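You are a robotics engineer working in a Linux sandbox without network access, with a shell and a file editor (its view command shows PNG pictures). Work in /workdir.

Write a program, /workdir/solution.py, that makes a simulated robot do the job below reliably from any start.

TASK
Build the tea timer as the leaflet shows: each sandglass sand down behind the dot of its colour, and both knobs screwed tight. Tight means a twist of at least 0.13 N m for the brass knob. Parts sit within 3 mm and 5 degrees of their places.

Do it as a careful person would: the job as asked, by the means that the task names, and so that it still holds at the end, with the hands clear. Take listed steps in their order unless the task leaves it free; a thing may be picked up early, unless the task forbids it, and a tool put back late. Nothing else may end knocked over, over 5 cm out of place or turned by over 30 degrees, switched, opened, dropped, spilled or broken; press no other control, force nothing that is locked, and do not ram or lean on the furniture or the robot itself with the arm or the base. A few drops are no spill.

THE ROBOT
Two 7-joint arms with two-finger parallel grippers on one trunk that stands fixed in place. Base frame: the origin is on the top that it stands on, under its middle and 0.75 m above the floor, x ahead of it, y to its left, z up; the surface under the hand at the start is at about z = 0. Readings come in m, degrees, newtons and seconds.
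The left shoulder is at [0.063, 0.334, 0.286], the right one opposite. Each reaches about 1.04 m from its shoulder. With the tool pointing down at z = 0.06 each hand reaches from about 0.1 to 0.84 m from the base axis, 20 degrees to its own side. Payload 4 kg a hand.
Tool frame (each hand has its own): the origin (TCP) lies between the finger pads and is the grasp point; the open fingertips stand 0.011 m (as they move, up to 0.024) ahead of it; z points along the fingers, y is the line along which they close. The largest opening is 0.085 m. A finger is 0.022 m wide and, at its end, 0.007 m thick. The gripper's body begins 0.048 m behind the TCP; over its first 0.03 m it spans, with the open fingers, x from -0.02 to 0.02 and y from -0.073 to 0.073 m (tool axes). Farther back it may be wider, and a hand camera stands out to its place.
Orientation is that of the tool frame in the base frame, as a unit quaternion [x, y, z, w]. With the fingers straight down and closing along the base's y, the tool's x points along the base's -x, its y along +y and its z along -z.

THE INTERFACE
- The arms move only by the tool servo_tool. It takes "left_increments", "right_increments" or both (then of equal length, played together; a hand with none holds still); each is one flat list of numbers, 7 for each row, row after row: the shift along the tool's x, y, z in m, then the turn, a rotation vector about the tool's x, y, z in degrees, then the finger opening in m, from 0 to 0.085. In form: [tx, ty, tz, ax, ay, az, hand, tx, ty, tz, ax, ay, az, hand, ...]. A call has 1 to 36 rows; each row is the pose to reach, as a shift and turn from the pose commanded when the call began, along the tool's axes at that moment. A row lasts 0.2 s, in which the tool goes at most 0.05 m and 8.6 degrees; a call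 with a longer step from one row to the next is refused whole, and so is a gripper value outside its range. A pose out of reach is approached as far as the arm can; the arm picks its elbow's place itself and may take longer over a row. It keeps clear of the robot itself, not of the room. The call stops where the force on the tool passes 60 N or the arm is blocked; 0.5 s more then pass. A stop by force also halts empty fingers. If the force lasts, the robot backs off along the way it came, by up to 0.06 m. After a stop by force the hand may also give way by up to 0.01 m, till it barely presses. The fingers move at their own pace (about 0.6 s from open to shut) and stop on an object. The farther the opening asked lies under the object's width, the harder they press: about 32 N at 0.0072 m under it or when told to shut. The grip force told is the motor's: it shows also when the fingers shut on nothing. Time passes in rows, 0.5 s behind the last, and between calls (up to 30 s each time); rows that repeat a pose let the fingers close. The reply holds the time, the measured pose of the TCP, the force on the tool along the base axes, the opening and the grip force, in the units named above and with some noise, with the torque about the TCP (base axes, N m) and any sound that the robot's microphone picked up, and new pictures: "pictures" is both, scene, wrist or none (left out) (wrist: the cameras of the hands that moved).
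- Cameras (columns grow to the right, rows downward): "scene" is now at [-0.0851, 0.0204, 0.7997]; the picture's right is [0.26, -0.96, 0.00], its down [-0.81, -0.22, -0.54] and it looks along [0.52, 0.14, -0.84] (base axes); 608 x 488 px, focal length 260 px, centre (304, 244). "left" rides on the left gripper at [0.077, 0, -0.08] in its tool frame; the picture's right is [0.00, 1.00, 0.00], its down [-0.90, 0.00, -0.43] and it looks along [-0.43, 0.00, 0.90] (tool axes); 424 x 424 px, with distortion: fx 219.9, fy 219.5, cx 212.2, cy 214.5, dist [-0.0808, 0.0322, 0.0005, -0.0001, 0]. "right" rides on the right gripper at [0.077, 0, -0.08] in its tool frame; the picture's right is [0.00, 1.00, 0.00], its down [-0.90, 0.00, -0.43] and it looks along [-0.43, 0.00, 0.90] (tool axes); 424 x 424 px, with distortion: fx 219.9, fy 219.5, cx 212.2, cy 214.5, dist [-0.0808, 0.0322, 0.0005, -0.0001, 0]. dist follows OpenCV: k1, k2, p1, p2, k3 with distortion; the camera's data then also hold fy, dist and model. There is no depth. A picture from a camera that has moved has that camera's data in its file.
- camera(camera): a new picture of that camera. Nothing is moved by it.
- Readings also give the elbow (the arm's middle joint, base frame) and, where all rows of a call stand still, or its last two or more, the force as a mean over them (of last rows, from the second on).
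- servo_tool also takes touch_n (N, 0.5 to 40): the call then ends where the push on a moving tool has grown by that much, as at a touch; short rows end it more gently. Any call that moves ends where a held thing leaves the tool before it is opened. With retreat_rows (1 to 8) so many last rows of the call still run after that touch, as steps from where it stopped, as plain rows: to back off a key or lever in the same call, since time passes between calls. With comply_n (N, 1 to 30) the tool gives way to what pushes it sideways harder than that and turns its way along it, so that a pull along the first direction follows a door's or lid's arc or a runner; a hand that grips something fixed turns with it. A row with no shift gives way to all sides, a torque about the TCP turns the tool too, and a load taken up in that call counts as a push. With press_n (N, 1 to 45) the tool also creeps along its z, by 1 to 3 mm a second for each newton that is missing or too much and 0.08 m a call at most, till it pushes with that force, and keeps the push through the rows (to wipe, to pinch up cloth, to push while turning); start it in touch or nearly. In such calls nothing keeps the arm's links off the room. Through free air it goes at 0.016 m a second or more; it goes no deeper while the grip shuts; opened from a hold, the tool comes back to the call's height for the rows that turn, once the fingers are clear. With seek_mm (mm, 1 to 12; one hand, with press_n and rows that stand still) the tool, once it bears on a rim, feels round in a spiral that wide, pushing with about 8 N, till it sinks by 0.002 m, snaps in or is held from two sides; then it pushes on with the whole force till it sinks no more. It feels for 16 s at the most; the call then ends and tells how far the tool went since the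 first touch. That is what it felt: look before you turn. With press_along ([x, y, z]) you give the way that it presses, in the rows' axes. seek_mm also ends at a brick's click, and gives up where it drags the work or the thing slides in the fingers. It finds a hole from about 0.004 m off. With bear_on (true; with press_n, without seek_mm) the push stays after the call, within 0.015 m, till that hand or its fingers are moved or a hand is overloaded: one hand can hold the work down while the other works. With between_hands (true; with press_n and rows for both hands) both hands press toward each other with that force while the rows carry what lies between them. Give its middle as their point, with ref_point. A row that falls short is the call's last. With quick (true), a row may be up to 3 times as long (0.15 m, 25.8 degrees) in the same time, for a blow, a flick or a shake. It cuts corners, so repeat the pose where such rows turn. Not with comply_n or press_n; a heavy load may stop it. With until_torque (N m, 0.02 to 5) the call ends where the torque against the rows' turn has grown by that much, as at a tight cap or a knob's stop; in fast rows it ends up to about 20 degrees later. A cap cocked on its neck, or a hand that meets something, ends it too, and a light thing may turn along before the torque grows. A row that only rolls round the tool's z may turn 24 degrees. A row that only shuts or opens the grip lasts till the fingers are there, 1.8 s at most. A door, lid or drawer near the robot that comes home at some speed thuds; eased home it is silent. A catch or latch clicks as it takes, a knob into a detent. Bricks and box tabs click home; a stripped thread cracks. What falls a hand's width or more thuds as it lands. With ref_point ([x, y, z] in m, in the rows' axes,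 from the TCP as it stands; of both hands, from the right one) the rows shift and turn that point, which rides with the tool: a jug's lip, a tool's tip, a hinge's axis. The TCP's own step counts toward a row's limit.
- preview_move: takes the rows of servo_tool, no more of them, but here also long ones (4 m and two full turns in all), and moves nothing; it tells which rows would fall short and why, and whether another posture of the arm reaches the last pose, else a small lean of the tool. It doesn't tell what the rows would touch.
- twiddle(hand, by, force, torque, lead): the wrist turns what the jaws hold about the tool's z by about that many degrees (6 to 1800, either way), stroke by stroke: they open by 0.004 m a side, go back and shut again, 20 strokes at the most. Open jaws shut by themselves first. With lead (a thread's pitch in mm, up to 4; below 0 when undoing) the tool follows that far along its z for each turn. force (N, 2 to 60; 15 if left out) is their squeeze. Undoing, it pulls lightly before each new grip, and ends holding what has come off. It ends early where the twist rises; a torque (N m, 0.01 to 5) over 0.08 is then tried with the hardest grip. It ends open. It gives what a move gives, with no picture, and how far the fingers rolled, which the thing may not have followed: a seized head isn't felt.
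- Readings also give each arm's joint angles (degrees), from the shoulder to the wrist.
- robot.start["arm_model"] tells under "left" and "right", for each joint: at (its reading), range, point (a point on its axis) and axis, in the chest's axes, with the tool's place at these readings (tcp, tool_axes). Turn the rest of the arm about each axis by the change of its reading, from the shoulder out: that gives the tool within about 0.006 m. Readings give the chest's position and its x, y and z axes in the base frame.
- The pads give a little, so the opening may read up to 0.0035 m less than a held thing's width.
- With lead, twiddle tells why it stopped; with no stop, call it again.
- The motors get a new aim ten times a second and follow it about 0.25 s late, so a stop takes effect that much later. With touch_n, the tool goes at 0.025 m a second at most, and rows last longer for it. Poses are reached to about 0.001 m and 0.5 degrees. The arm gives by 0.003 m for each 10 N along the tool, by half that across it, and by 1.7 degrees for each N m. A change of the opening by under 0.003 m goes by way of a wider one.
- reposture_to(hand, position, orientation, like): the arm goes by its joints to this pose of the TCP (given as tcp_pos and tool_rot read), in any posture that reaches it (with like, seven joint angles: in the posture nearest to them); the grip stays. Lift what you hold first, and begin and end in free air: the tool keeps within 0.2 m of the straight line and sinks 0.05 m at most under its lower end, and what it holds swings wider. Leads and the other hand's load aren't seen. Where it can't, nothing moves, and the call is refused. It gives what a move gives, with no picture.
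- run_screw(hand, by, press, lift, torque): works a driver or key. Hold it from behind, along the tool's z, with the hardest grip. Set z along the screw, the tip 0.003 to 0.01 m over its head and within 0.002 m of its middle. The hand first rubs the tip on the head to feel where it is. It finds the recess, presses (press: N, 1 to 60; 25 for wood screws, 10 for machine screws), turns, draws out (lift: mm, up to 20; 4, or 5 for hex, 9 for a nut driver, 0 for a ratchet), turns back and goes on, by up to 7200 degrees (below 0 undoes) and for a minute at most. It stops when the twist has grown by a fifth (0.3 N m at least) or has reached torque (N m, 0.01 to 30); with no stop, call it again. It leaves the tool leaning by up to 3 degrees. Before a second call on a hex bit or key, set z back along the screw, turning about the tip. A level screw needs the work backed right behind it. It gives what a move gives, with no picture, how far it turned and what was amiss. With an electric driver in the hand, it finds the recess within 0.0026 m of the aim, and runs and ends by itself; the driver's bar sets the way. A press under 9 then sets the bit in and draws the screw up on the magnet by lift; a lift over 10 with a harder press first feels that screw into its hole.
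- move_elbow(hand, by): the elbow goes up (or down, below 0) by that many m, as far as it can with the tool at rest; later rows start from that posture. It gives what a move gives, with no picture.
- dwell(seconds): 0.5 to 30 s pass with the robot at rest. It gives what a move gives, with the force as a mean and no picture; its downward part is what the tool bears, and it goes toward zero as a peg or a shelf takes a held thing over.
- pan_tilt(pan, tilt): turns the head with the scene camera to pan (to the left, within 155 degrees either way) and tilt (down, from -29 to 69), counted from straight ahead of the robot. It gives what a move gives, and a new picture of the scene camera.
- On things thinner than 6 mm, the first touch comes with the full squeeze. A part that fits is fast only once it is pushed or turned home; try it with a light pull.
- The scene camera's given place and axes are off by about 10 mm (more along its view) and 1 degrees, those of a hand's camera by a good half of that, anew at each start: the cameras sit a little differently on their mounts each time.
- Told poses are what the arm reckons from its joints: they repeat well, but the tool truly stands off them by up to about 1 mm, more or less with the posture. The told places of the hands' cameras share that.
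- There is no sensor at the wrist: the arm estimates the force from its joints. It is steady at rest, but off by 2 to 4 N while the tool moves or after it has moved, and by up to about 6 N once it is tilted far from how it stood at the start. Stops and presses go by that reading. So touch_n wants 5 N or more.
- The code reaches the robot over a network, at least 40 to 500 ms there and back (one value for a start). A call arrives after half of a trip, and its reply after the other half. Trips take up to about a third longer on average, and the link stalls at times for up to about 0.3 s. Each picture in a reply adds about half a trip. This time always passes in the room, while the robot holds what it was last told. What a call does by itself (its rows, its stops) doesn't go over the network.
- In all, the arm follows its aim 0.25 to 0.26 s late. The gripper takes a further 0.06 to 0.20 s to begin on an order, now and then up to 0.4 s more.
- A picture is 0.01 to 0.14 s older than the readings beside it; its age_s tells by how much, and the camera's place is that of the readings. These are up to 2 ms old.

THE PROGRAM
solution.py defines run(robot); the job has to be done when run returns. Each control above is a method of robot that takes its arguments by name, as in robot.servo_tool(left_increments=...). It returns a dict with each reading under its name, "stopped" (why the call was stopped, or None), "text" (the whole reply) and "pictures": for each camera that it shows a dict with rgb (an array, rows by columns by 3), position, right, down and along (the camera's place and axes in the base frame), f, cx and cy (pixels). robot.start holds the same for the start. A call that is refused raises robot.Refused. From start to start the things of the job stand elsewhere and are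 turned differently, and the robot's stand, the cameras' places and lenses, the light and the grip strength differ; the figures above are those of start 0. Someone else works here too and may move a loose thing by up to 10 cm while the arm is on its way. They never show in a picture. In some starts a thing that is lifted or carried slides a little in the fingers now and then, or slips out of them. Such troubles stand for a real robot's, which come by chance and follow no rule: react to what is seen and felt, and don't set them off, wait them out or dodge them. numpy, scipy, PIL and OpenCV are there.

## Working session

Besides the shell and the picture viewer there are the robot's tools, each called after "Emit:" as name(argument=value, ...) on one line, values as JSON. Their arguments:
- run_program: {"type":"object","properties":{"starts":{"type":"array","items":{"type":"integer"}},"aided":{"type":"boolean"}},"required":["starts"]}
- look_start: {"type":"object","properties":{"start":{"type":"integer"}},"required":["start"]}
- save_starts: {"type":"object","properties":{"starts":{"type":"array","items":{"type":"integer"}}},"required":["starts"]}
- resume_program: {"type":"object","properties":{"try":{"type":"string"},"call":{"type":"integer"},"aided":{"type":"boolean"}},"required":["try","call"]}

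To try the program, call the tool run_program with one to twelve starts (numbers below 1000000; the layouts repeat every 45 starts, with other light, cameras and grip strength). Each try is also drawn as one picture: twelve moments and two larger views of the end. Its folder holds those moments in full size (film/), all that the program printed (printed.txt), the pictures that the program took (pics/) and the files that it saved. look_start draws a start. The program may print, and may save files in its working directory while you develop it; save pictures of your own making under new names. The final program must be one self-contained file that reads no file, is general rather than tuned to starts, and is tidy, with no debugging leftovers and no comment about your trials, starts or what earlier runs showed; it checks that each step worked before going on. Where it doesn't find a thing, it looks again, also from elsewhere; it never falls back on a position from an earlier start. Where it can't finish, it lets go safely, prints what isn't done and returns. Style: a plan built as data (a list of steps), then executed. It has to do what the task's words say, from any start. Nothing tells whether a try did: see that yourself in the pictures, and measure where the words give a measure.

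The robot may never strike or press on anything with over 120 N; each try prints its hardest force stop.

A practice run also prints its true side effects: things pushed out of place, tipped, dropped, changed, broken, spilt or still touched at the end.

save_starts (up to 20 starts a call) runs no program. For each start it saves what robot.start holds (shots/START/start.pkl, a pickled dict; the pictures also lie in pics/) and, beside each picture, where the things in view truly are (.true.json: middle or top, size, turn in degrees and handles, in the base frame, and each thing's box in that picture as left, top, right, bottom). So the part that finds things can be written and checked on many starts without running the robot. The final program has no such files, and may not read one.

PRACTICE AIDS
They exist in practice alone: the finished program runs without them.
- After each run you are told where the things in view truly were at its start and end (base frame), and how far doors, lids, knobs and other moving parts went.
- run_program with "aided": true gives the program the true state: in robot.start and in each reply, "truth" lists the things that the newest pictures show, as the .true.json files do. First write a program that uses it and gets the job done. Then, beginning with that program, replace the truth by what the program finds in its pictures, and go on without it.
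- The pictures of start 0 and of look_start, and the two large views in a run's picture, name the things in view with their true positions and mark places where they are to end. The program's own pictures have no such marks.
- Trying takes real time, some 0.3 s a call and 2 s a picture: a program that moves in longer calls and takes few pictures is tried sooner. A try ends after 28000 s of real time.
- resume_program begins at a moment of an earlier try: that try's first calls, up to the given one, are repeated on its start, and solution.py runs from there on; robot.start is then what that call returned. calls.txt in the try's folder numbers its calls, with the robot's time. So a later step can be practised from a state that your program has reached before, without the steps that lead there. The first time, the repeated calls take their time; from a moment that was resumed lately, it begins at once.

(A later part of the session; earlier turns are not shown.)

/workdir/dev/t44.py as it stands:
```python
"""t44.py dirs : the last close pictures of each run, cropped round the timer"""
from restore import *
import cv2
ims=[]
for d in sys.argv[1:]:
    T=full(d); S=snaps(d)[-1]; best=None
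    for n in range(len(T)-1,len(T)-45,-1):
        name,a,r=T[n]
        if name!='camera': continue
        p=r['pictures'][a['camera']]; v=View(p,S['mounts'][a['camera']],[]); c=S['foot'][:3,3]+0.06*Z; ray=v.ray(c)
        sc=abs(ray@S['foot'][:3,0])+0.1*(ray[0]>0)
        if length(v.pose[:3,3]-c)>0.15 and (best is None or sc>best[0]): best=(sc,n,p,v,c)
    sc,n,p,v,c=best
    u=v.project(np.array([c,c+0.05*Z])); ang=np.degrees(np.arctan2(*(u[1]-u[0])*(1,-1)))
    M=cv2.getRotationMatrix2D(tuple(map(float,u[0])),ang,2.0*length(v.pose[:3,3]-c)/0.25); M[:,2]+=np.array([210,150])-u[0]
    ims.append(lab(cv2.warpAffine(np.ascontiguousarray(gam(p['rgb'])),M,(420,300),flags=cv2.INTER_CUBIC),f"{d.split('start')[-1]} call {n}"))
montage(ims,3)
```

```bash
sleep 575; wc -l /tmp/ks_all.txt
```

```text
73 /tmp/ks_all.txt
```

```bash
sleep 480; wc -l /tmp/ks_all.txt; grep -E "\[|Error|LIMIT|J6|Traceback| v[0-2]" /tmp/ks_all.txt | cut -c1-330
```

```text
135 /tmp/ks_all.txt
19  [T1 no hand can take the green sandglass as it lies.] [T2 no hand can take the green sandglass as it lies.] | ye r0:0.5 w25/70/30 | re r90:6.4 PASS 0.6+0.4 w30/45/15 | gr r90:6.3 PASS 0.7+0.4 w30/45/5 | pi l0:1.0 w25/58/40 | pi l0:0.5 w25/70/60 | to l0:0.9 w26/54/40 | br l0:1.4 w21/70/55 | br l0:0.5 w21/70/50 || 302c 766s 25
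1000 top plate->[-0.12 -0.2 ] | gr r0:0.4 w21/70/55 | ye r90:6.3 PASS 0.4+0.2 w30/45/0 | re r20:1.2 w25/58/25 | pi l20:1.6 w25/45/20 | pi l0:0.5 w25/70/60 N | to l0:1.5 w26/54/60 | br l20:1.4 w30/70/55 | br l0:0.4 w30/70/70 || 290c 717s 25cpu
1001 brass knob->[-0.  -0.3] | gr r0:0.5 w21/70/55 | ye r20:1.3 w25/58/10 | re r72:7.7 PASS 0.3+0.4 w30/45/35 | pi r0:1.0 w21/70/40 | pi l0:0.4 w25/70/60 | to l0:1.0 N w26/54/40 | br l20:1.4 w25/45/45 | br l0:0.4 N w21/70/70 || 280c 691s 24cpu
1002 green sandglass->[-0.09  0.15] | gr r0:0.4 w21/70/55 | ye r0:0.4 w25/58/10 | re r0:0.6 w25/58/25 | pi l0:1.0 w25/58/40 | pi l0:0.5 w25/70/60 | to l0:0.9 w26/54/40 | br l0:0.6 w21/70/50 | br l0:0.6 w21/70/50 || 276c 678s 20cpu
1003 green sandglass->[0.06 0.26] | gr r0:0.7 w21/70/55 | ye r0:1.4 w30/58/70 | re r55:10.7 PASS 0.4+0.2 w21/58/20 | pi l20:1.6 w25/45/20 | pi l0:0.5 w25/70/60 | to l0:1.4 w26/54/60 | br l20:1.4 w30/70/55 | br l0:0.5 w30/70/70 || 297c 719s 21cpu
1004 top plate->[-0.1  -0.15] | gr r0:0.5 w21/70/55 | ye r20:1.3 w25/58/10 | re r20:1.6 w25/58/25 | pi r0:0.7 w25/70/40 | pi l0:0.5 w25/70/60 | to l0:1.9 w20/87/0 | br l108:6.5 PASS 0.6+1.7 w21/70/70 | br l0:0.5 w21/70/50 || 282c 694s 22cpu
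1005 red sandglass->[-0.09  0.29] | gr r0:0.4 w21/70/55 | ye r0:0.5 w25/58/10 | re r108:7.5 PASS 0.8+0.4 N w30/45/15 | pi l0:1.0 w25/45/15 | pi l0:0.5 w25/70/60 | to l0:0.9 w26/54/40 | br l0:0.7 w21/70/55 | br l0:0.5 w21/70/50 || 284c 719s 23cpu
1006 yellow sandglass->[0.18 0.22] | gr r0:0.5 w21/45/55 | ye l20:1.6 w30/45/0 | re r20:1.6 w25/58/25 | pi r0:1.0 w21/70/60 | pi l0:0.9 w25/70/60 | to l15:1.9 w26/54/60 | br l20:1.7 N w30/70/55 | br l0:0.6 w21/45/65 || 273c 691s 21cpu
1007 red sandglass->[-0.15  0.24] | gr r0:0.4 w21/70/55 | ye r0:0.6 w25/58/10 | re r20:2.6 w30/45/55 | pi l20:1.7 w21/45/40 | pi l0:0.5 w25/70/60 | to l15:2.7 w24/84/80 | br l0:1.2 w21/70/55 | br l0:0.5 w30/70/70 || 285c 722s 20cpu
1008 yellow sandglass->[0.07 0.37] | gr r20:1.3 w21/70/10 | ye l20:1.7 w25/45/5 | re r20:1.6 w25/58/25 | pi r0:0.7 w21/70/40 | pi l0:0.5 w25/70/60 | to l0:1.5 N w17/59/40 | br l20:1.4 w21/58/60 | br l0:0.5 w21/70/35 || 275c 686s 23cpu
1009 red sandglass->[0.05 0.34] | gr r0:0.4 w25/70/45 | ye r0:0.7 w25/58/10 | re r90:6.3 PASS 0.6+0.4 w30/45/15 | pi l0:0.5 w25/58/40 | pi l20:1.7 w25/70/60 | to l0:1.2 w21/57/60 | br l0:0.5 w21/58/70 | br l0:0.5 w21/70/50 || 272c 695s 19cpu
1010 red sandglass->[-0.07  0.28] | gr r0:0.4 w21/70/55 | ye r0:0.7 w25/58/10 | re r0:0.6 w25/70/55 | pi l0:1.1 w25/58/40 | pi l0:0.6 w25/70/60 | to l0:0.9 w26/54/40 | br l0:2.0 w21/70/50 | br l0:0.5 w21/70/50 || 272c 675s 19cpu
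1011 yellow sandglass->[0.11 0.19] | gr r0:0.4 w30/58/55 | ye r0:0.6 w25/58/10 | re r90:6.3 PASS 0.3+0.4 w30/45/25 | pi l20:1.2 w21/45/40 | pi l0:0.5 w25/70/60 | to l0:2.6 w23/71/80 | br l20:1.4 N N w30/70/70 | br l0:0.5 w30/70/70 || 301c 747s 24cpu
1012 yellow sandglass->[0.06 0.18] | gr r0:0.4 w30/58/55 | ye r0:0.6 w30/58/55 | re r20:1.2 w30/45/55 | pi l20:1.2 w21/45/40 | pi l0:0.5 w25/70/60 | to l0:1.1 w23/71/80 | br l0:1.2 w21/70/50 | br l0:0.5 w30/70/70 || 285c 702s 21cpu
1013 green sandglass->[-0.09  0.14] | gr r0:0.4 w25/70/45 | ye r0:0.7 w25/58/10 | re r0:1.2 w25/70/55 | pi l0:0.5 w25/58/40 | pi l0:0.7 w25/70/60 | to l0:0.9 w26/54/40 | br l0:0.6 w21/70/65 | br l0:0.6 w21/58/75 || 271c 675s 18cpu
1014 red sandglass->[-0.08  0.3 ] | gr r0:0.4 w21/70/55 | ye r0:0.4 w25/58/10 | re r0:0.6 w25/70/55 | pi l0:1.1 w25/58/40 | pi l0:0.5 w25/70/60 | to l0:0.9 w26/54/40 | br l0:0.7 w21/70/55 | br l0:0.5 w21/70/50 || 276c 673s 19cpu
1015 yellow sandglass->[0.03 0.27] | gr r0:0.4 w21/70/55 | ye r72:7.0 PASS 0.3+0.2 w30/45/30 | re r0:0.6 w25/58/25 | pi l0:1.0 w25/58/40 | pi l0:0.5 w25/70/60 | to l0:0.9 w26/54/40 | br l0:0.7 w21/70/55 | br l0:0.5 w21/70/50 || 287c 708s 20cpu
1016 green sandglass->[-0.07  0.08] | gr r0:0.4 w21/70/55 | ye r0:0.4 w25/58/25 | re r0:0.6 w25/58/25 | pi l0:1.0 w25/58/40 | pi l0:0.5 w25/70/60 | to l0:3.6 w26/54/40 | br r20:2.4 w21/70/10 | br l0:0.4 w21/70/50 || 271c 677s 20cpu
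1017 brass knob->[ 0.05 -0.35] | gr l35:4.3 w25/45/60 | ye l20:1.1 w25/45/45 | re r20:1.5 w30/45/35 | pi l0:0.5 w25/58/40 | pi l20:1.8 w25/70/60 | to r45:7.2 N w32/67/40 | br l0:0.5 w25/58/50 | br l20:1.8 w21/70/35 || 292c 716s 23cpu
1018 brass knob->[ 0.06 -0.21] | gr r0:0.4 w21/70/55 | ye r0:0.9 w25/70/70 | re r0:0.4 w25/70/55 | pi r0:1.0 w21/70/65 | pi l0:0.4 w25/70/60 | to l0:1.0 N w26/54/40 | br l0:1.2 w21/70/65 | br l0:0.4 N w21/70/70 || 274c 674s 20cpu
1019 green sandglass->[0.11 0.25] | gr l72:6.8 PASS 0.2+0.3 w25/58/55 | ye r0:0.5 w25/58/10 | re r90:6.4 PASS 0.6+0.4 w30/45/15 | pi l0:1.0 w25/58/40 | pi l0:0.5 w25/70/60 | to l0:0.9 w26/54/40 | br l0:1.4 w21/70/55 | br l0:0.5 w21/70/50 || 288c 718s 22cpu
1020 brass knob->[-0.02 -0.24] | gr r0:0.5 w21/70/55 | ye l72:9.5 PASS 0.3+0.3 w25/58/70 | re r20:1.6 w25/58/25 | pi r0:1.9 w25/70/45 | pi l0:1.0 w25/70/45 | to l0:4.1 w26/54/60 | br l20:1.7 w25/45/45 | br l0:0.6 w21/45/65 || 291c 711s 22cpu
1021 green sandglass->[0.03 0.19] | gr r90:6.4 PASS 0.3+0.4 w30/45/5 | ye r0:0.5 w25/58/10 | re r0:0.6 w25/58/55 | pi l0:1.0 w25/58/40 | pi l0:0.5 w25/70/60 | to l0:0.9 w26/54/40 | br l0:0.7 w21/70/50 | br r55:5.8 w21/58/25 || 282c 709s 19cpu
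1022 red sandglass->[-0.05  0.3 ] | gr r90:6.3 PASS 0.4+0.4 w21/58/55 | ye r0:0.6 w25/58/10 | re r72:7.1 PASS 0.3+0.4 w30/45/25 | pi l20:1.2 w21/45/40 | pi l0:0.5 w25/70/60 | to l0:1.7 w23/71/80 | br l0:1.2 w21/70/55 | br l0:0.5 w30/70/70 || 302c 756s 21cpu
1023 yellow sandglass->[0.11 0.32] | gr r0:0.4 w21/70/55 | ye r20:1.5 w25/58/25 | re r0:1.6 w30/58/55 | pi l20:1.2 w21/45/40 | pi l0:0.5 w25/70/60 | to l0:4.2 w23/71/80 | br l0:1.2 w21/70/55 | br l0:0.5 w30/70/70 || 288c 703s 22cpu
1024 yellow sandglass->[0.17 0.25] | gr l108:9.5 PASS 0.7+0.2 w21/70/55 | ye l0:1.4 N N N w30/45/5 | re r20:1.6 w25/58/25 | pi r0:0.8 w21/70/40 | pi l0:0.5 w25/70/60 | to l0:1.5 N N N w23/71/20 | br l20:1.4 w21/58/60 | br l0:0.5 w21/70/35 || 276c 687s 37cpu
1025 top plate->[-0.04 -0.29] | gr l0:0.6 w30/45/5 | ye r90:7.9 PASS 0.5+0.4 w25/45/70 N | re r90:6.3 PASS 0.6+0.3 w21/58/75 | pi l20:1.4 w25/45/0 | pi l20:1.6 w21/58/60 | to l15:1.9 N N w26/54/60 | br l0:1.4 N w25/70/50 | br l20:1.5 w25/70/45 || 325c 786s 35cpu
1026 pillar->[ 0.12 -0.21] | gr l35:2.9 w25/45/45 | ye r0:0.5 w25/58/10 | re r0:0.6 w25/58/55 | pi l0:1.0 w25/58/40 | pi l20:2.2 w25/45/35 | to l0:0.9 w26/54/40 | br l0:0.7 w21/70/50 | br l72:4.0 w21/58/30 || 275c 679s 20cpu
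1027 pillar->[ 0.1  -0.34] | gr r0:0.4 w21/70/55 | ye r0:0.5 w25/58/10 | re r0:0.6 w25/58/25 | pi l0:1.0 w25/58/40 | pi l20:1.6 w25/70/45 | to l0:0.9 w26/54/40 | br l0:0.7 w21/58/70 | br l0:0.5 w21/70/50 || 272c 680s 18cpu
1028 pillar->[ 0.02 -0.34] | gr r0:0.5 w21/70/55 | ye r0:0.5 w25/58/10 | re r0:0.6 w25/70/55 | pi l0:1.0 w25/58/40 | pi l20:1.6 w25/70/45 | to l0:0.8 w26/54/40 | br l0:0.7 w21/70/50 | br l0:0.5 w21/70/50 || 270c 680s 17cpu
1029 pillar->[ 0.1  -0.24] | gr r0:0.4 w25/70/55 | ye r0:0.8 w25/58/10 | re r0:0.6 w25/58/40 | pi l0:1.1 w25/58/40 | pi l20:1.3 w25/45/35 | to l0:0.9 w26/54/40 | br l0:0.7 w21/70/50 | br l0:0.5 w21/70/50 || 272c 664s 17cpu
1030 yellow sandglass->[0.07 0.33] | gr r0:0.5 w21/70/55 | ye l20:1.7 w25/45/5 | re r90:6.4 PASS 0.4+0.3 N w30/45/20 | pi r0:0.4 w21/70/40 | pi l0:0.5 w25/70/60 | to l0:1.5 w20/87/0 | br r0:1.2 w21/70/70 | br l0:0.5 w25/70/30 || 275c 694s 20cpu
1031 brass knob->[ 0.05 -0.25] | gr l0:0.6 w30/45/5 | ye r0:0.5 w25/58/10 | re r0:0.6 w25/58/55 | pi l20:1.2 w25/45/20 | pi l0:0.7 w25/70/60 | to l0:0.9 w26/54/40 | br l72:5.2 w21/58/30 | br l0:0.5 w21/70/50 || 271c 683s 17cpu
1032 top plate->[-0.12 -0.17] | gr r0:0.4 w21/70/55 | ye r20:1.4 w25/58/5 | re r0:0.6 w25/58/25 | pi l20:1.6 w25/45/20 | pi l0:0.5 w25/70/60 | to l0:1.5 w26/54/60 | br l20:1.4 w30/70/55 | br l0:0.4 w30/70/70 || 279c 689s 17cpu
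1033 pillar->[ 0.03 -0.21] | gr r90:6.8 PASS 0.3+0.4 w30/45/20 | ye r0:0.6 w25/58/25 | re r0:1.1 w25/58/25 | pi l20:1.2 w21/45/40 | pi l0:0.4 w25/70/60 | to l0:0.9 N w23/71/80 | br l0:1.2 w21/70/50 | br l0:0.5 w30/70/70 || 296c 715s 20cpu
1034 brass knob->[ 0.   -0.36] | gr r0:0.4 w21/70/55 | ye r20:1.4 w25/58/10 | re r0:0.5 w25/58/25 | pi r20:1.6 w25/45/15 | pi l0:0.4 w25/70/60 | to l0:1.0 N w26/54/40 | br l20:1.9 w25/45/45 | br l0:0.6 N w21/70/70 || 266c 664s 21cpu
1035 yellow sandglass->[0.05 0.34] | gr r0:0.4 w21/70/55 | ye r20:1.4 w25/58/10 | re r0:0.5 w25/70/55 | pi r0:1.1 w25/70/40 | pi l0:0.4 w25/70/60 | to l0:1.0 N w28/69/20 | br l0:1.2 w21/70/40 | br l0:0.4 N w21/70/70 || 274c 670s 21cpu
1036 pillar->[ 0.08 -0.16] | gr r0:0.4 w21/70/55 | ye r0:0.4 w25/58/25 | re r0:0.6 w25/70/55 | pi r0:1.0 w25/70/40 | pi l0:1.6 w25/70/60 | to l0:0.9 w19/74/80 | br l20:1.9 w21/70/10 | br l0:0.5 w21/70/50 || 275c 690s 19cpu
1037 brass knob->[ 0.07 -0.17] | gr r0:0.6 w21/58/25 | ye r90:6.2 PASS 0.4+0.4 w30/45/10 | re r90:6.3 PASS 0.6+0.4 w30/45/15 | pi l0:0.9 w25/58/40 | pi l20:1.8 w30/70/45 | to l15:5.8 N w23/71/80 | br l0:0.6 w21/58/75 | br l0:0.5 w21/58/75 || 303c 776s 27cpu
1038 yellow sandglass->[0.07 0.23] | gr r108:7.7 PASS 0.6+0.4 w30/45/5 | ye r0:0.4 w25/58/10 | re r90:6.2 PASS 0.6+0.4 N w30/45/15 | pi l0:1.0 w25/58/40 | pi l0:0.5 w25/70/60 | to l0:0.8 w26/54/40 | br l0:0.7 w21/70/50 | br l0:0.5 w21/70/50 || 295c 737s 25cpu
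1039 pillar->[ 0.12 -0.29] | gr r72:7.8 PASS 0.8+0.3 w30/45/5 | ye r0:1.4 w25/58/10 | re r20:1.2 w30/45/5 N | pi l20:1.4 w25/45/0 | pi r20:1.7 w25/45/0 | to l0:0.9 w19/74/20 | br l0:0.5 N N w25/70/50 | br l20:1.5 w25/70/0 || 313c 761s 27cpu
1040 yellow sandglass->[0.08 0.34] | gr r90:6.3 PASS 0.6+0.4 w21/58/55 | ye r0:1.3 w25/58/40 | re r20:1.7 w25/58/40 | pi l0:0.9 w25/58/40 | pi l20:1.7 w30/70/45 | to l15:2.5 N w23/71/80 | br l20:1.5 w30/70/70 | br l0:0.6 w21/58/75 || 295c 753s 26cpu
1041 yellow sandglass->[0.01 0.29] | gr r0:0.5 w21/70/55 | ye r0:0.5 w25/58/25 | re r0:0.6 w25/70/55 | pi l0:1.1 w25/58/40 | pi l0:0.7 w25/70/60 | to l0:0.9 N w26/54/40 | br l72:4.4 w21/58/30 | br l0:0.4 w21/70/50 || 277c 696s 19cpu
1042 yellow sandglass->[0.03 0.31] | gr r0:0.4 w21/58/25 | ye r0:0.7 w25/58/40 | re r0:1.2 w25/70/55 | pi l0:0.5 w25/58/40 | pi l20:1.7 w25/70/60 | to l0:0.9 N w26/54/40 | br l0:0.5 w21/70/35 | br l0:1.5 w21/70/50 || 273c 676s 20cpu
1043 pillar->[ 0.11 -0.18] | gr r0:0.5 w21/70/25 | ye r0:0.7 w25/58/10 | re r0:1.2 w25/58/25 | pi l20:1.2 w25/45/0 | pi r20:1.5 w25/45/0 | to l0:0.9 w23/71/40 | br l0:0.5 w21/70/50 | br l0:1.0 w21/70/50 || 263c 659s 19cpu
1044 yellow sandglass->[-0.09  0.18] | gr r0:1.4 w21/70/25 | ye r72:8.9 PASS 0.8+0.3 w30/45/10 | re r20:1.5 w30/45/35 | pi l0:0.5 w25/58/40 | pi l20:1.9 w25/70/60 | to l0:2.5 w29/81/20 N N | br l0:0.5 w25/58/50 | br l20:1.6 w21/70/35 || 317c 782s 33cpu
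1100 pillar->[ 0.08 -0.13] | gr r0:0.4 w21/70/55 | ye r72:7.0 PASS 0.3+0.1 w30/45/0 | re r20:1.2 w25/58/25 | pi r0:1.3 w21/70/60 | pi l0:0.5 w25/70/60 | to l0:1.4 w19/74/80 | br l20:1.4 w30/70/55 | br l0:0.4 w30/70/70 || 288c 718s 18cpu
1102 pillar->[ 0.1 -0.2] | gr r0:0.4 w21/70/55 | ye r0:0.4 w25/58/10 | re r0:0.6 w25/58/25 | pi l20:1.2 w25/45/20 | pi l0:0.5 w25/70/60 | to l0:0.9 w26/54/40 | br l0:0.6 w21/70/50 | br l0:0.6 w21/70/50 || 280c 689s 17cpu
1101 green sandglass->[-0.06  0.19] | gr r0:0.4 w21/70/55 | ye r20:1.3 w25/58/10 | re r108:7.0 PASS 0.5+0.4 w30/45/35 | pi r0:1.0 w21/70/40 | pi l0:0.4 w25/70/60 | to l0:1.0 N w26/54/40 | br l20:1.4 w25/45/45 | br l0:0.5 N w21/70/70 || 284c 701s 21cpu
1103 pillar->[ 0.02 -0.25] | gr r0:0.4 w21/70/55 | ye r0:1.4 w30/58/70 | re r108:8.6 PASS 0.6+0.4 w21/58/35 | pi l20:1.6 w25/45/20 | pi l0:0.5 w25/70/60 | to l0:1.4 w26/54/60 | br l20:1.4 w30/70/55 | br l0:0.5 w30/70/70 || 303c 740s 19cpu
1104 red sandglass->[-0.02  0.23] | gr r0:0.5 w21/70/55 | ye r20:1.3 w25/58/10 | re r0:0.9 w25/70/55 | pi r0:0.7 w25/70/40 | pi l0:0.5 w25/70/60 | to l0:1.5 w20/87/0 | br l55:3.9 w21/70/35 | br l0:0.5 w21/70/50 || 272c 662s 17cpu
1106 yellow sandglass->[0.17 0.27] | gr r0:0.5 w21/70/55 | ye l20:1.7 w30/45/0 | re r20:1.6 w25/58/25 | pi r0:1.0 w21/70/60 | pi l0:0.9 w25/70/60 | to l15:1.9 w26/54/60 | br l20:1.7 N w30/70/55 | br l0:0.6 w21/45/65 || 272c 685s 18cpu
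1105 brass knob->[-0.05 -0.36] | gr r0:0.4 w21/70/55 | ye r0:0.5 w25/58/10 | re r72:7.0 PASS 0.4+0.1 N w30/45/15 | pi l0:1.0 w25/45/15 | pi l0:0.5 w25/70/60 | to l0:0.9 w26/54/40 | br l0:0.7 w21/70/55 | br l0:1.8 w21/70/50 || 281c 698s 20cpu
1107 yellow sandglass->[0.   0.25] | gr r0:0.4 w21/70/55 | ye r0:0.6 w25/58/10 | re r0:1.1 w30/58/55 | pi l20:1.7 w21/45/40 | pi l0:0.5 w25/70/60 | to l15:2.7 w24/84/80 | br l0:1.2 w21/70/55 | br l0:0.5 w30/70/70 || 292c 723s 18cpu
1108 brass knob->[ 0.08 -0.17] | gr r20:1.3 w21/58/10 | ye r20:1.4 w25/58/10 | re r20:1.6 w25/58/25 | pi r0:0.7 w25/70/40 | pi l0:0.5 w25/70/60 | to l0:1.5 N w17/59/40 | br r0:1.8 w21/70/55 | br l0:0.5 w21/70/35 || 267c 668s 19cpu
1109 pillar->[ 0.05 -0.27] | gr r0:0.4 w25/70/45 | ye r0:0.7 w25/58/10 | re r90:6.4 PASS 0.4+0.4 w30/45/15 | pi l0:0.5 w25/58/40 | pi l20:1.7 w25/70/60 | to l0:1.2 w21/57/60 | br l0:0.5 w21/58/70 | br l0:0.5 w21/70/50 || 270c 690s 19cpu
1110 pillar->[ 0.07 -0.24] | gr r0:0.4 w21/70/55 | ye r0:0.7 w25/58/10 | re r0:0.6 w25/70/55 | pi l0:1.0 w25/58/40 | pi l0:0.6 w25/70/60 | to l0:0.9 w26/54/40 | br l0:2.0 w21/70/50 | br l0:0.5 w21/70/50 || 272c 675s 18cpu
1112 green sandglass->[-0.01  0.26] | gr r0:0.4 w21/70/55 | ye r0:0.6 w30/58/55 | re r20:1.2 w30/45/55 | pi l20:1.2 w21/45/40 | pi l0:0.5 w25/70/60 | to l0:1.1 w23/71/80 | br l0:1.2 w21/70/50 | br l0:0.5 w30/70/70 || 288c 706s 19cpu
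1111 brass knob->[ 0.12 -0.08] | gr r0:0.4 w21/70/55 | ye r0:0.6 w30/58/55 | re r90:6.3 PASS 0.7+0.4 w30/45/25 | pi l20:1.2 w21/45/40 | pi l0:0.5 w25/70/60 | to l0:2.6 w23/71/80 | br l20:2.4 N N w30/70/70 | br l0:0.5 w30/70/70 || 299c 745s 23cpu
1113 brass knob->[ 0.04 -0.13] | gr r0:0.4 w25/70/45 | ye r0:0.7 w25/58/10 | re r0:1.2 w25/70/55 | pi l0:0.5 w25/58/40 | pi l0:0.7 w25/70/60 | to l0:0.9 w26/54/40 | br l20:1.9 w21/70/10 | br l0:0.6 w21/58/75 || 273c 687s 19cpu
1114 green sandglass->[0.04 0.19] | gr r0:0.5 w21/70/55 | ye r0:0.4 w25/58/10 | re r0:0.6 w25/58/40 | pi l0:1.1 w25/58/40 | pi l0:0.5 w25/70/60 | to l0:0.9 w26/54/40 | br l0:0.7 w21/70/55 | br l0:0.5 w21/70/50 || 276c 675s 18cpu
1116 green sandglass->[-0.09  0.15] | gr r0:0.4 w21/70/55 | ye r0:0.4 w25/58/25 | re r0:0.6 w25/58/25 | pi l0:1.0 w25/58/40 | pi l0:0.5 w25/70/60 | to l0:3.6 w26/54/40 | br r20:2.4 w21/70/10 | br l0:0.4 w21/70/50 || 271c 678s 19cpu
1115 red sandglass->[-0.03  0.31] | gr r0:0.4 w21/70/55 | ye r90:6.3 PASS 0.5+0.3 w30/45/30 | re r0:0.7 w25/58/55 | pi l0:1.0 w25/58/40 | pi l0:0.5 w25/70/60 | to l0:0.9 w26/54/40 | br l0:0.7 w21/70/55 | br l0:0.5 w21/70/50 || 282c 710s 21cpu
1118 yellow sandglass->[-0.01  0.23] | gr r0:0.4 w21/70/55 | ye r0:0.4 w25/70/70 | re r0:0.4 w25/70/55 | pi r0:1.0 w21/70/65 | pi l0:0.4 w25/70/60 | to l0:1.0 N w26/54/40 | br l0:1.2 w21/70/65 | br l0:0.5 N w21/70/70 || 277c 666s 25cpu
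1117 pillar->[ 0.08 -0.34] | gr r35:3.9 w25/70/0 | ye l20:1.3 w25/45/25 | re r20:1.5 w30/45/35 | pi l0:0.5 w25/58/40 | pi r20:2.5 w25/45/0 | to r45:7.2 N w32/67/40 | br l0:0.5 w25/58/50 | br l20:1.6 w21/70/40 || 282c 717s 28cpu
1119 top plate->[-0.11 -0.2 ] | gr r90:6.3 PASS 0.3+0.4 w30/45/5 | ye r0:0.5 w25/58/10 | re r90:6.8 PASS 0.4+0.4 w30/45/15 | pi l0:1.0 w25/58/40 | pi l0:0.5 w25/70/60 | to l0:0.9 w26/54/40 | br l0:1.4 w21/70/55 | br l0:0.5 w21/70/50 || 289c 733s 28cpu
1120 yellow sandglass->[0.02 0.35] | gr r0:0.5 w21/70/55 | ye r55:10.1 PASS 0.3+0.4 N w30/45/10 | re r20:1.6 w25/58/25 | pi r0:1.9 w25/70/45 | pi l0:1.0 w25/70/45 | to l0:2.4 w26/54/60 | br l20:1.7 w25/45/45 | br l0:0.6 w21/45/65 || 299c 737s 32cpu
1121 green sandglass->[0.1  0.21] | gr r90:6.6 PASS 0.7+0.4 w30/45/5 | ye r0:0.5 w25/58/10 | re r0:0.6 w25/58/55 | pi l0:1.0 w25/58/40 | pi l0:0.5 w25/70/60 | to l0:0.9 w26/54/40 | br l0:0.7 w21/70/50 | br l72:4.0 w21/58/30 || 287c 723s 26cpu
1122 brass knob->[ 0.04 -0.36] | gr r72:7.0 PASS 0.3+0.4 w30/45/5 | ye r0:0.6 w25/58/10 | re r108:7.1 PASS 0.3+0.9 w30/45/25 | pi l20:1.2 w21/45/40 | pi l0:0.5 w25/70/60 | to l0:1.7 w23/71/80 | br l0:1.2 w21/70/55 | br l20:1.7 w25/70/40 || 298c 748s 28cpu
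1123 yellow sandglass->[0.09 0.27] | gr r0:0.4 w21/70/55 | ye r0:0.6 w25/58/10 | re r0:1.6 w30/58/55 | pi l20:1.2 w21/45/40 | pi l0:0.5 w25/70/60 | to l0:4.2 w23/71/80 | br l0:1.2 w21/70/55 | br l0:0.5 w30/70/70 || 286c 695s 25cpu
1124 green sandglass->[0.02 0.15] | gr r72:8.1 PASS 0.4+0.1 w21/45/25 N | ye l20:1.5 w25/45/5 | re r20:1.6 w25/58/25 | pi r0:0.8 w21/70/40 | pi l0:0.5 w25/70/60 | to l0:1.5 w20/87/0 | br l20:1.4 w21/58/60 | br l0:0.5 w21/70/35 || 280c 711s 30cpu
1126 green sandglass->[-0.03  0.17] | gr r72:7.3 PASS 0.4+0.1 w30/45/5 | ye r0:0.5 w25/58/10 | re r0:0.6 w25/58/55 | pi l0:1.0 w25/58/40 | pi l0:0.5 w25/70/60 | to l0:0.9 w26/54/40 | br l0:0.7 w21/70/50 | br r55:5.6 w21/58/25 || 280c 723s 25cpu
1125 brass knob->[ 0.04 -0.23] | gr l0:0.6 w30/45/5 | ye r90:6.2 PASS 0.8+0.3 w25/45/70 N | re r90:6.3 PASS 1.0+0.3 w21/58/75 | pi l20:1.4 w25/45/0 | pi l20:1.6 w21/58/60 | to l0:1.3 N N w24/84/80 | br l0:1.4 N w25/70/50 | br l0:1.5 w21/70/50 || 336c 831s 43cpu
1127 green sandglass->[-0.04  0.21] | gr r0:0.4 w21/70/55 | ye r0:0.5 w25/58/10 | re r0:0.6 w25/58/25 | pi l0:1.0 w25/58/40 | pi l0:0.5 w25/70/60 | to l0:0.9 w26/54/40 | br l0:0.7 w21/58/70 | br l0:0.5 w21/70/50 || 279c 688s 22cpu
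1128 pillar->[ 0.1 -0.3] | gr r0:0.5 w21/70/55 | ye r0:0.5 w25/58/10 | re r0:0.6 w25/70/55 | pi l0:1.0 w25/58/40 | pi l20:1.6 w25/70/45 | to l0:0.8 w26/54/40 | br l0:0.7 w21/70/50 | br l0:0.5 w21/70/50 || 268c 671s 22cpu
1129 pillar->[ 0.12 -0.27] | gr r0:0.4 w25/70/55 | ye r0:0.8 w25/58/10 | re r0:0.6 w25/58/40 | pi l0:1.1 w25/58/40 | pi l20:1.5 w25/45/35 | to l0:0.9 w26/54/40 | br l0:0.7 w21/70/50 | br l0:0.5 w21/70/50 || 266c 662s 24cpu
1130 pillar->[ 0.08 -0.21] | gr r0:0.5 w21/70/55 | ye r20:1.3 w25/58/10 | re r72:7.0 PASS 0.3+0.4 N w30/45/20 | pi r0:0.5 w21/70/40 | pi l0:0.5 w25/70/60 | to l0:1.5 w20/87/0 | br r0:1.2 w21/70/70 | br l0:0.5 w25/70/30 || 278c 685s 26cpu
1131 yellow sandglass->[0.09 0.33] | gr l0:0.6 w30/45/5 | ye l0:1.5 w30/45/15 | re r0:0.6 w25/58/55 | pi l20:1.2 w25/45/20 | pi l0:0.7 w25/70/60 | to l0:0.9 w26/54/40 | br l108:6.6 PASS 0.6+1.7 w21/70/70 | br l0:0.5 w21/70/50 || 276c 693s 24cpu
1132 red sandglass->[-0.01  0.22] | gr r0:0.4 w21/70/55 | ye r20:1.4 w25/58/5 | re r0:0.5 w25/58/25 | pi l20:1.6 w25/45/20 | pi l0:0.5 w25/70/60 | to l0:1.4 w26/54/60 | br l20:1.4 w30/70/55 | br l0:0.4 w30/70/70 || 276c 678s 23cpu
1133 brass knob->[ 0.08 -0.29] | gr l35:5.1 w25/45/45 | ye r0:0.6 w25/58/25 | re r0:1.1 w25/58/25 | pi l20:1.2 w21/45/40 | pi l0:1.2 w25/70/60 | to l0:0.9 N w23/71/80 | br l0:1.2 w21/70/50 | br l0:0.5 w30/70/70 || 287c 700s 25cpu
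1134 red sandglass->[-0.11  0.29] | gr r0:0.4 w21/70/55 | ye r20:1.4 w25/58/10 | re r20:1.3 w25/70/25 | pi l20:1.3 w25/45/0 | pi l0:0.4 w25/70/60 | to l0:1.0 N w26/54/40 | br l20:1.9 w25/45/45 | br l0:0.6 N w21/70/70 || 273c 677s 26cpu
1135 brass knob->[ 0.11 -0.15] | gr r0:0.4 w21/70/55 | ye r0:1.0 w25/70/70 | re r0:0.5 w25/70/55 | pi r0:1.1 w25/70/40 | pi l0:0.4 w25/70/60 | to l0:1.0 N w28/69/20 | br l20:2.0 w25/45/45 | br l0:0.4 N w21/70/70 || 272c 669s 24cpu
1136 pillar->[ 0.12 -0.16] | gr r0:0.4 w21/70/55 | ye r0:0.4 w25/58/25 | re r0:0.6 w25/70/55 | pi l20:1.9 w25/45/20 | pi l0:1.6 w25/70/60 | to l0:0.9 w26/54/40 | br l20:1.9 w21/70/10 | br l0:0.5 w21/70/50 || 277c 700s 21cpu
1137 pillar->[ 0.03 -0.32] | gr r0:0.6 w21/58/25 | ye r90:6.3 PASS 0.5+0.4 w30/45/10 | re r90:6.2 PASS 0.4+0.4 w30/45/15 | pi l0:0.9 w25/58/40 | pi l20:1.7 w30/70/45 | to l15:5.8 N w23/71/80 | br l20:1.5 w30/70/70 | br l0:0.5 w21/58/75 || 305c 774s 32cpu
1138 brass knob->[ 0.02 -0.13] [T1 no hand can take the green sandglass as it lies.] [T2 no hand can take the green sandglass as it lies.] | ye r0:0.4 w25/70/15 | re r72:7.0 PASS 0.2+0.3 N w30/45/15 | gr r90:6.3 PASS 0.5+0.4 w30/45/5 | pi l0:1.0 w25/58/40 | pi l0:0.5 w25/70/60 | to l0:0.8 w26/54/40 | br l20:1.4 N N w21/58/65 | b
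1139 yellow sandglass->[-0.07  0.22] | gr r90:7.1 PASS 0.6+0.2 w30/45/5 | ye r0:1.3 w25/58/25 | re r20:1.2 w30/45/5 N | pi l20:1.4 w25/45/0 | pi l20:1.6 w21/58/60 | to l0:0.9 w19/74/20 | br l0:0.5 N N w25/70/50 | br l20:1.5 w25/70/0 || 318c 761s 29cpu
1140 green sandglass->[0.08 0.16] | gr r90:6.3 PASS 0.3+0.4 w21/58/55 | ye r0:1.3 w25/58/40 | re r20:1.7 w25/58/40 | pi l0:0.9 w25/58/40 | pi l20:1.7 w30/70/45 | to l15:2.5 N w23/71/80 | br l20:1.5 w30/70/70 | br l0:0.6 w21/58/75 || 295c 747s 29cpu
1141 top plate->[-0.06 -0.26] | gr r0:0.5 w21/70/55 | ye r0:0.5 w25/58/25 | re r0:0.6 w25/70/55 | pi l0:1.1 w25/58/40 | pi l0:0.7 w25/70/60 | to l0:0.9 N w26/54/40 | br l90:6.5 w21/58/30 | br l0:0.4 w21/70/50 || 276c 687s 23cpu
1142 red sandglass->[-0.16  0.27] | gr r0:0.4 w21/58/25 | ye r0:0.7 w25/58/10 N | re r20:1.2 N w30/45/55 | pi l0:0.5 w25/58/40 | pi l20:1.7 w25/70/60 | to l0:0.9 N w26/54/40 | br l0:0.5 w21/70/35 | br l0:1.5 w21/70/50 || 275c 696s 26cpu
1143 yellow sandglass->[0.06 0.33] | gr r0:0.5 w21/58/25 | ye r0:0.8 w25/58/40 | re r0:1.2 w25/58/25 | pi l0:0.5 w25/58/40 | pi r20:1.7 w25/45/0 | to l0:0.9 w23/71/40 | br l0:0.5 w21/70/50 | br l0:1.0 w21/70/50 || 268c 674s 24cpu
1144 pillar->[ 0.07 -0.21] | gr r0:1.4 w21/70/25 | ye l55:8.2 PASS 0.1+0.3 w30/45/35 | re r20:1.5 w30/45/35 | pi l0:0.6 w25/58/40 | pi l20:1.9 w25/70/60 | to l0:2.5 w29/81/20 N N | br l0:0.5 w25/58/50 | br l20:1.6 w21/70/35 || 313c 769s 38cpu
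```

```bash
cd /workdir && cp -r src src_016
```

```text
(no output)
```

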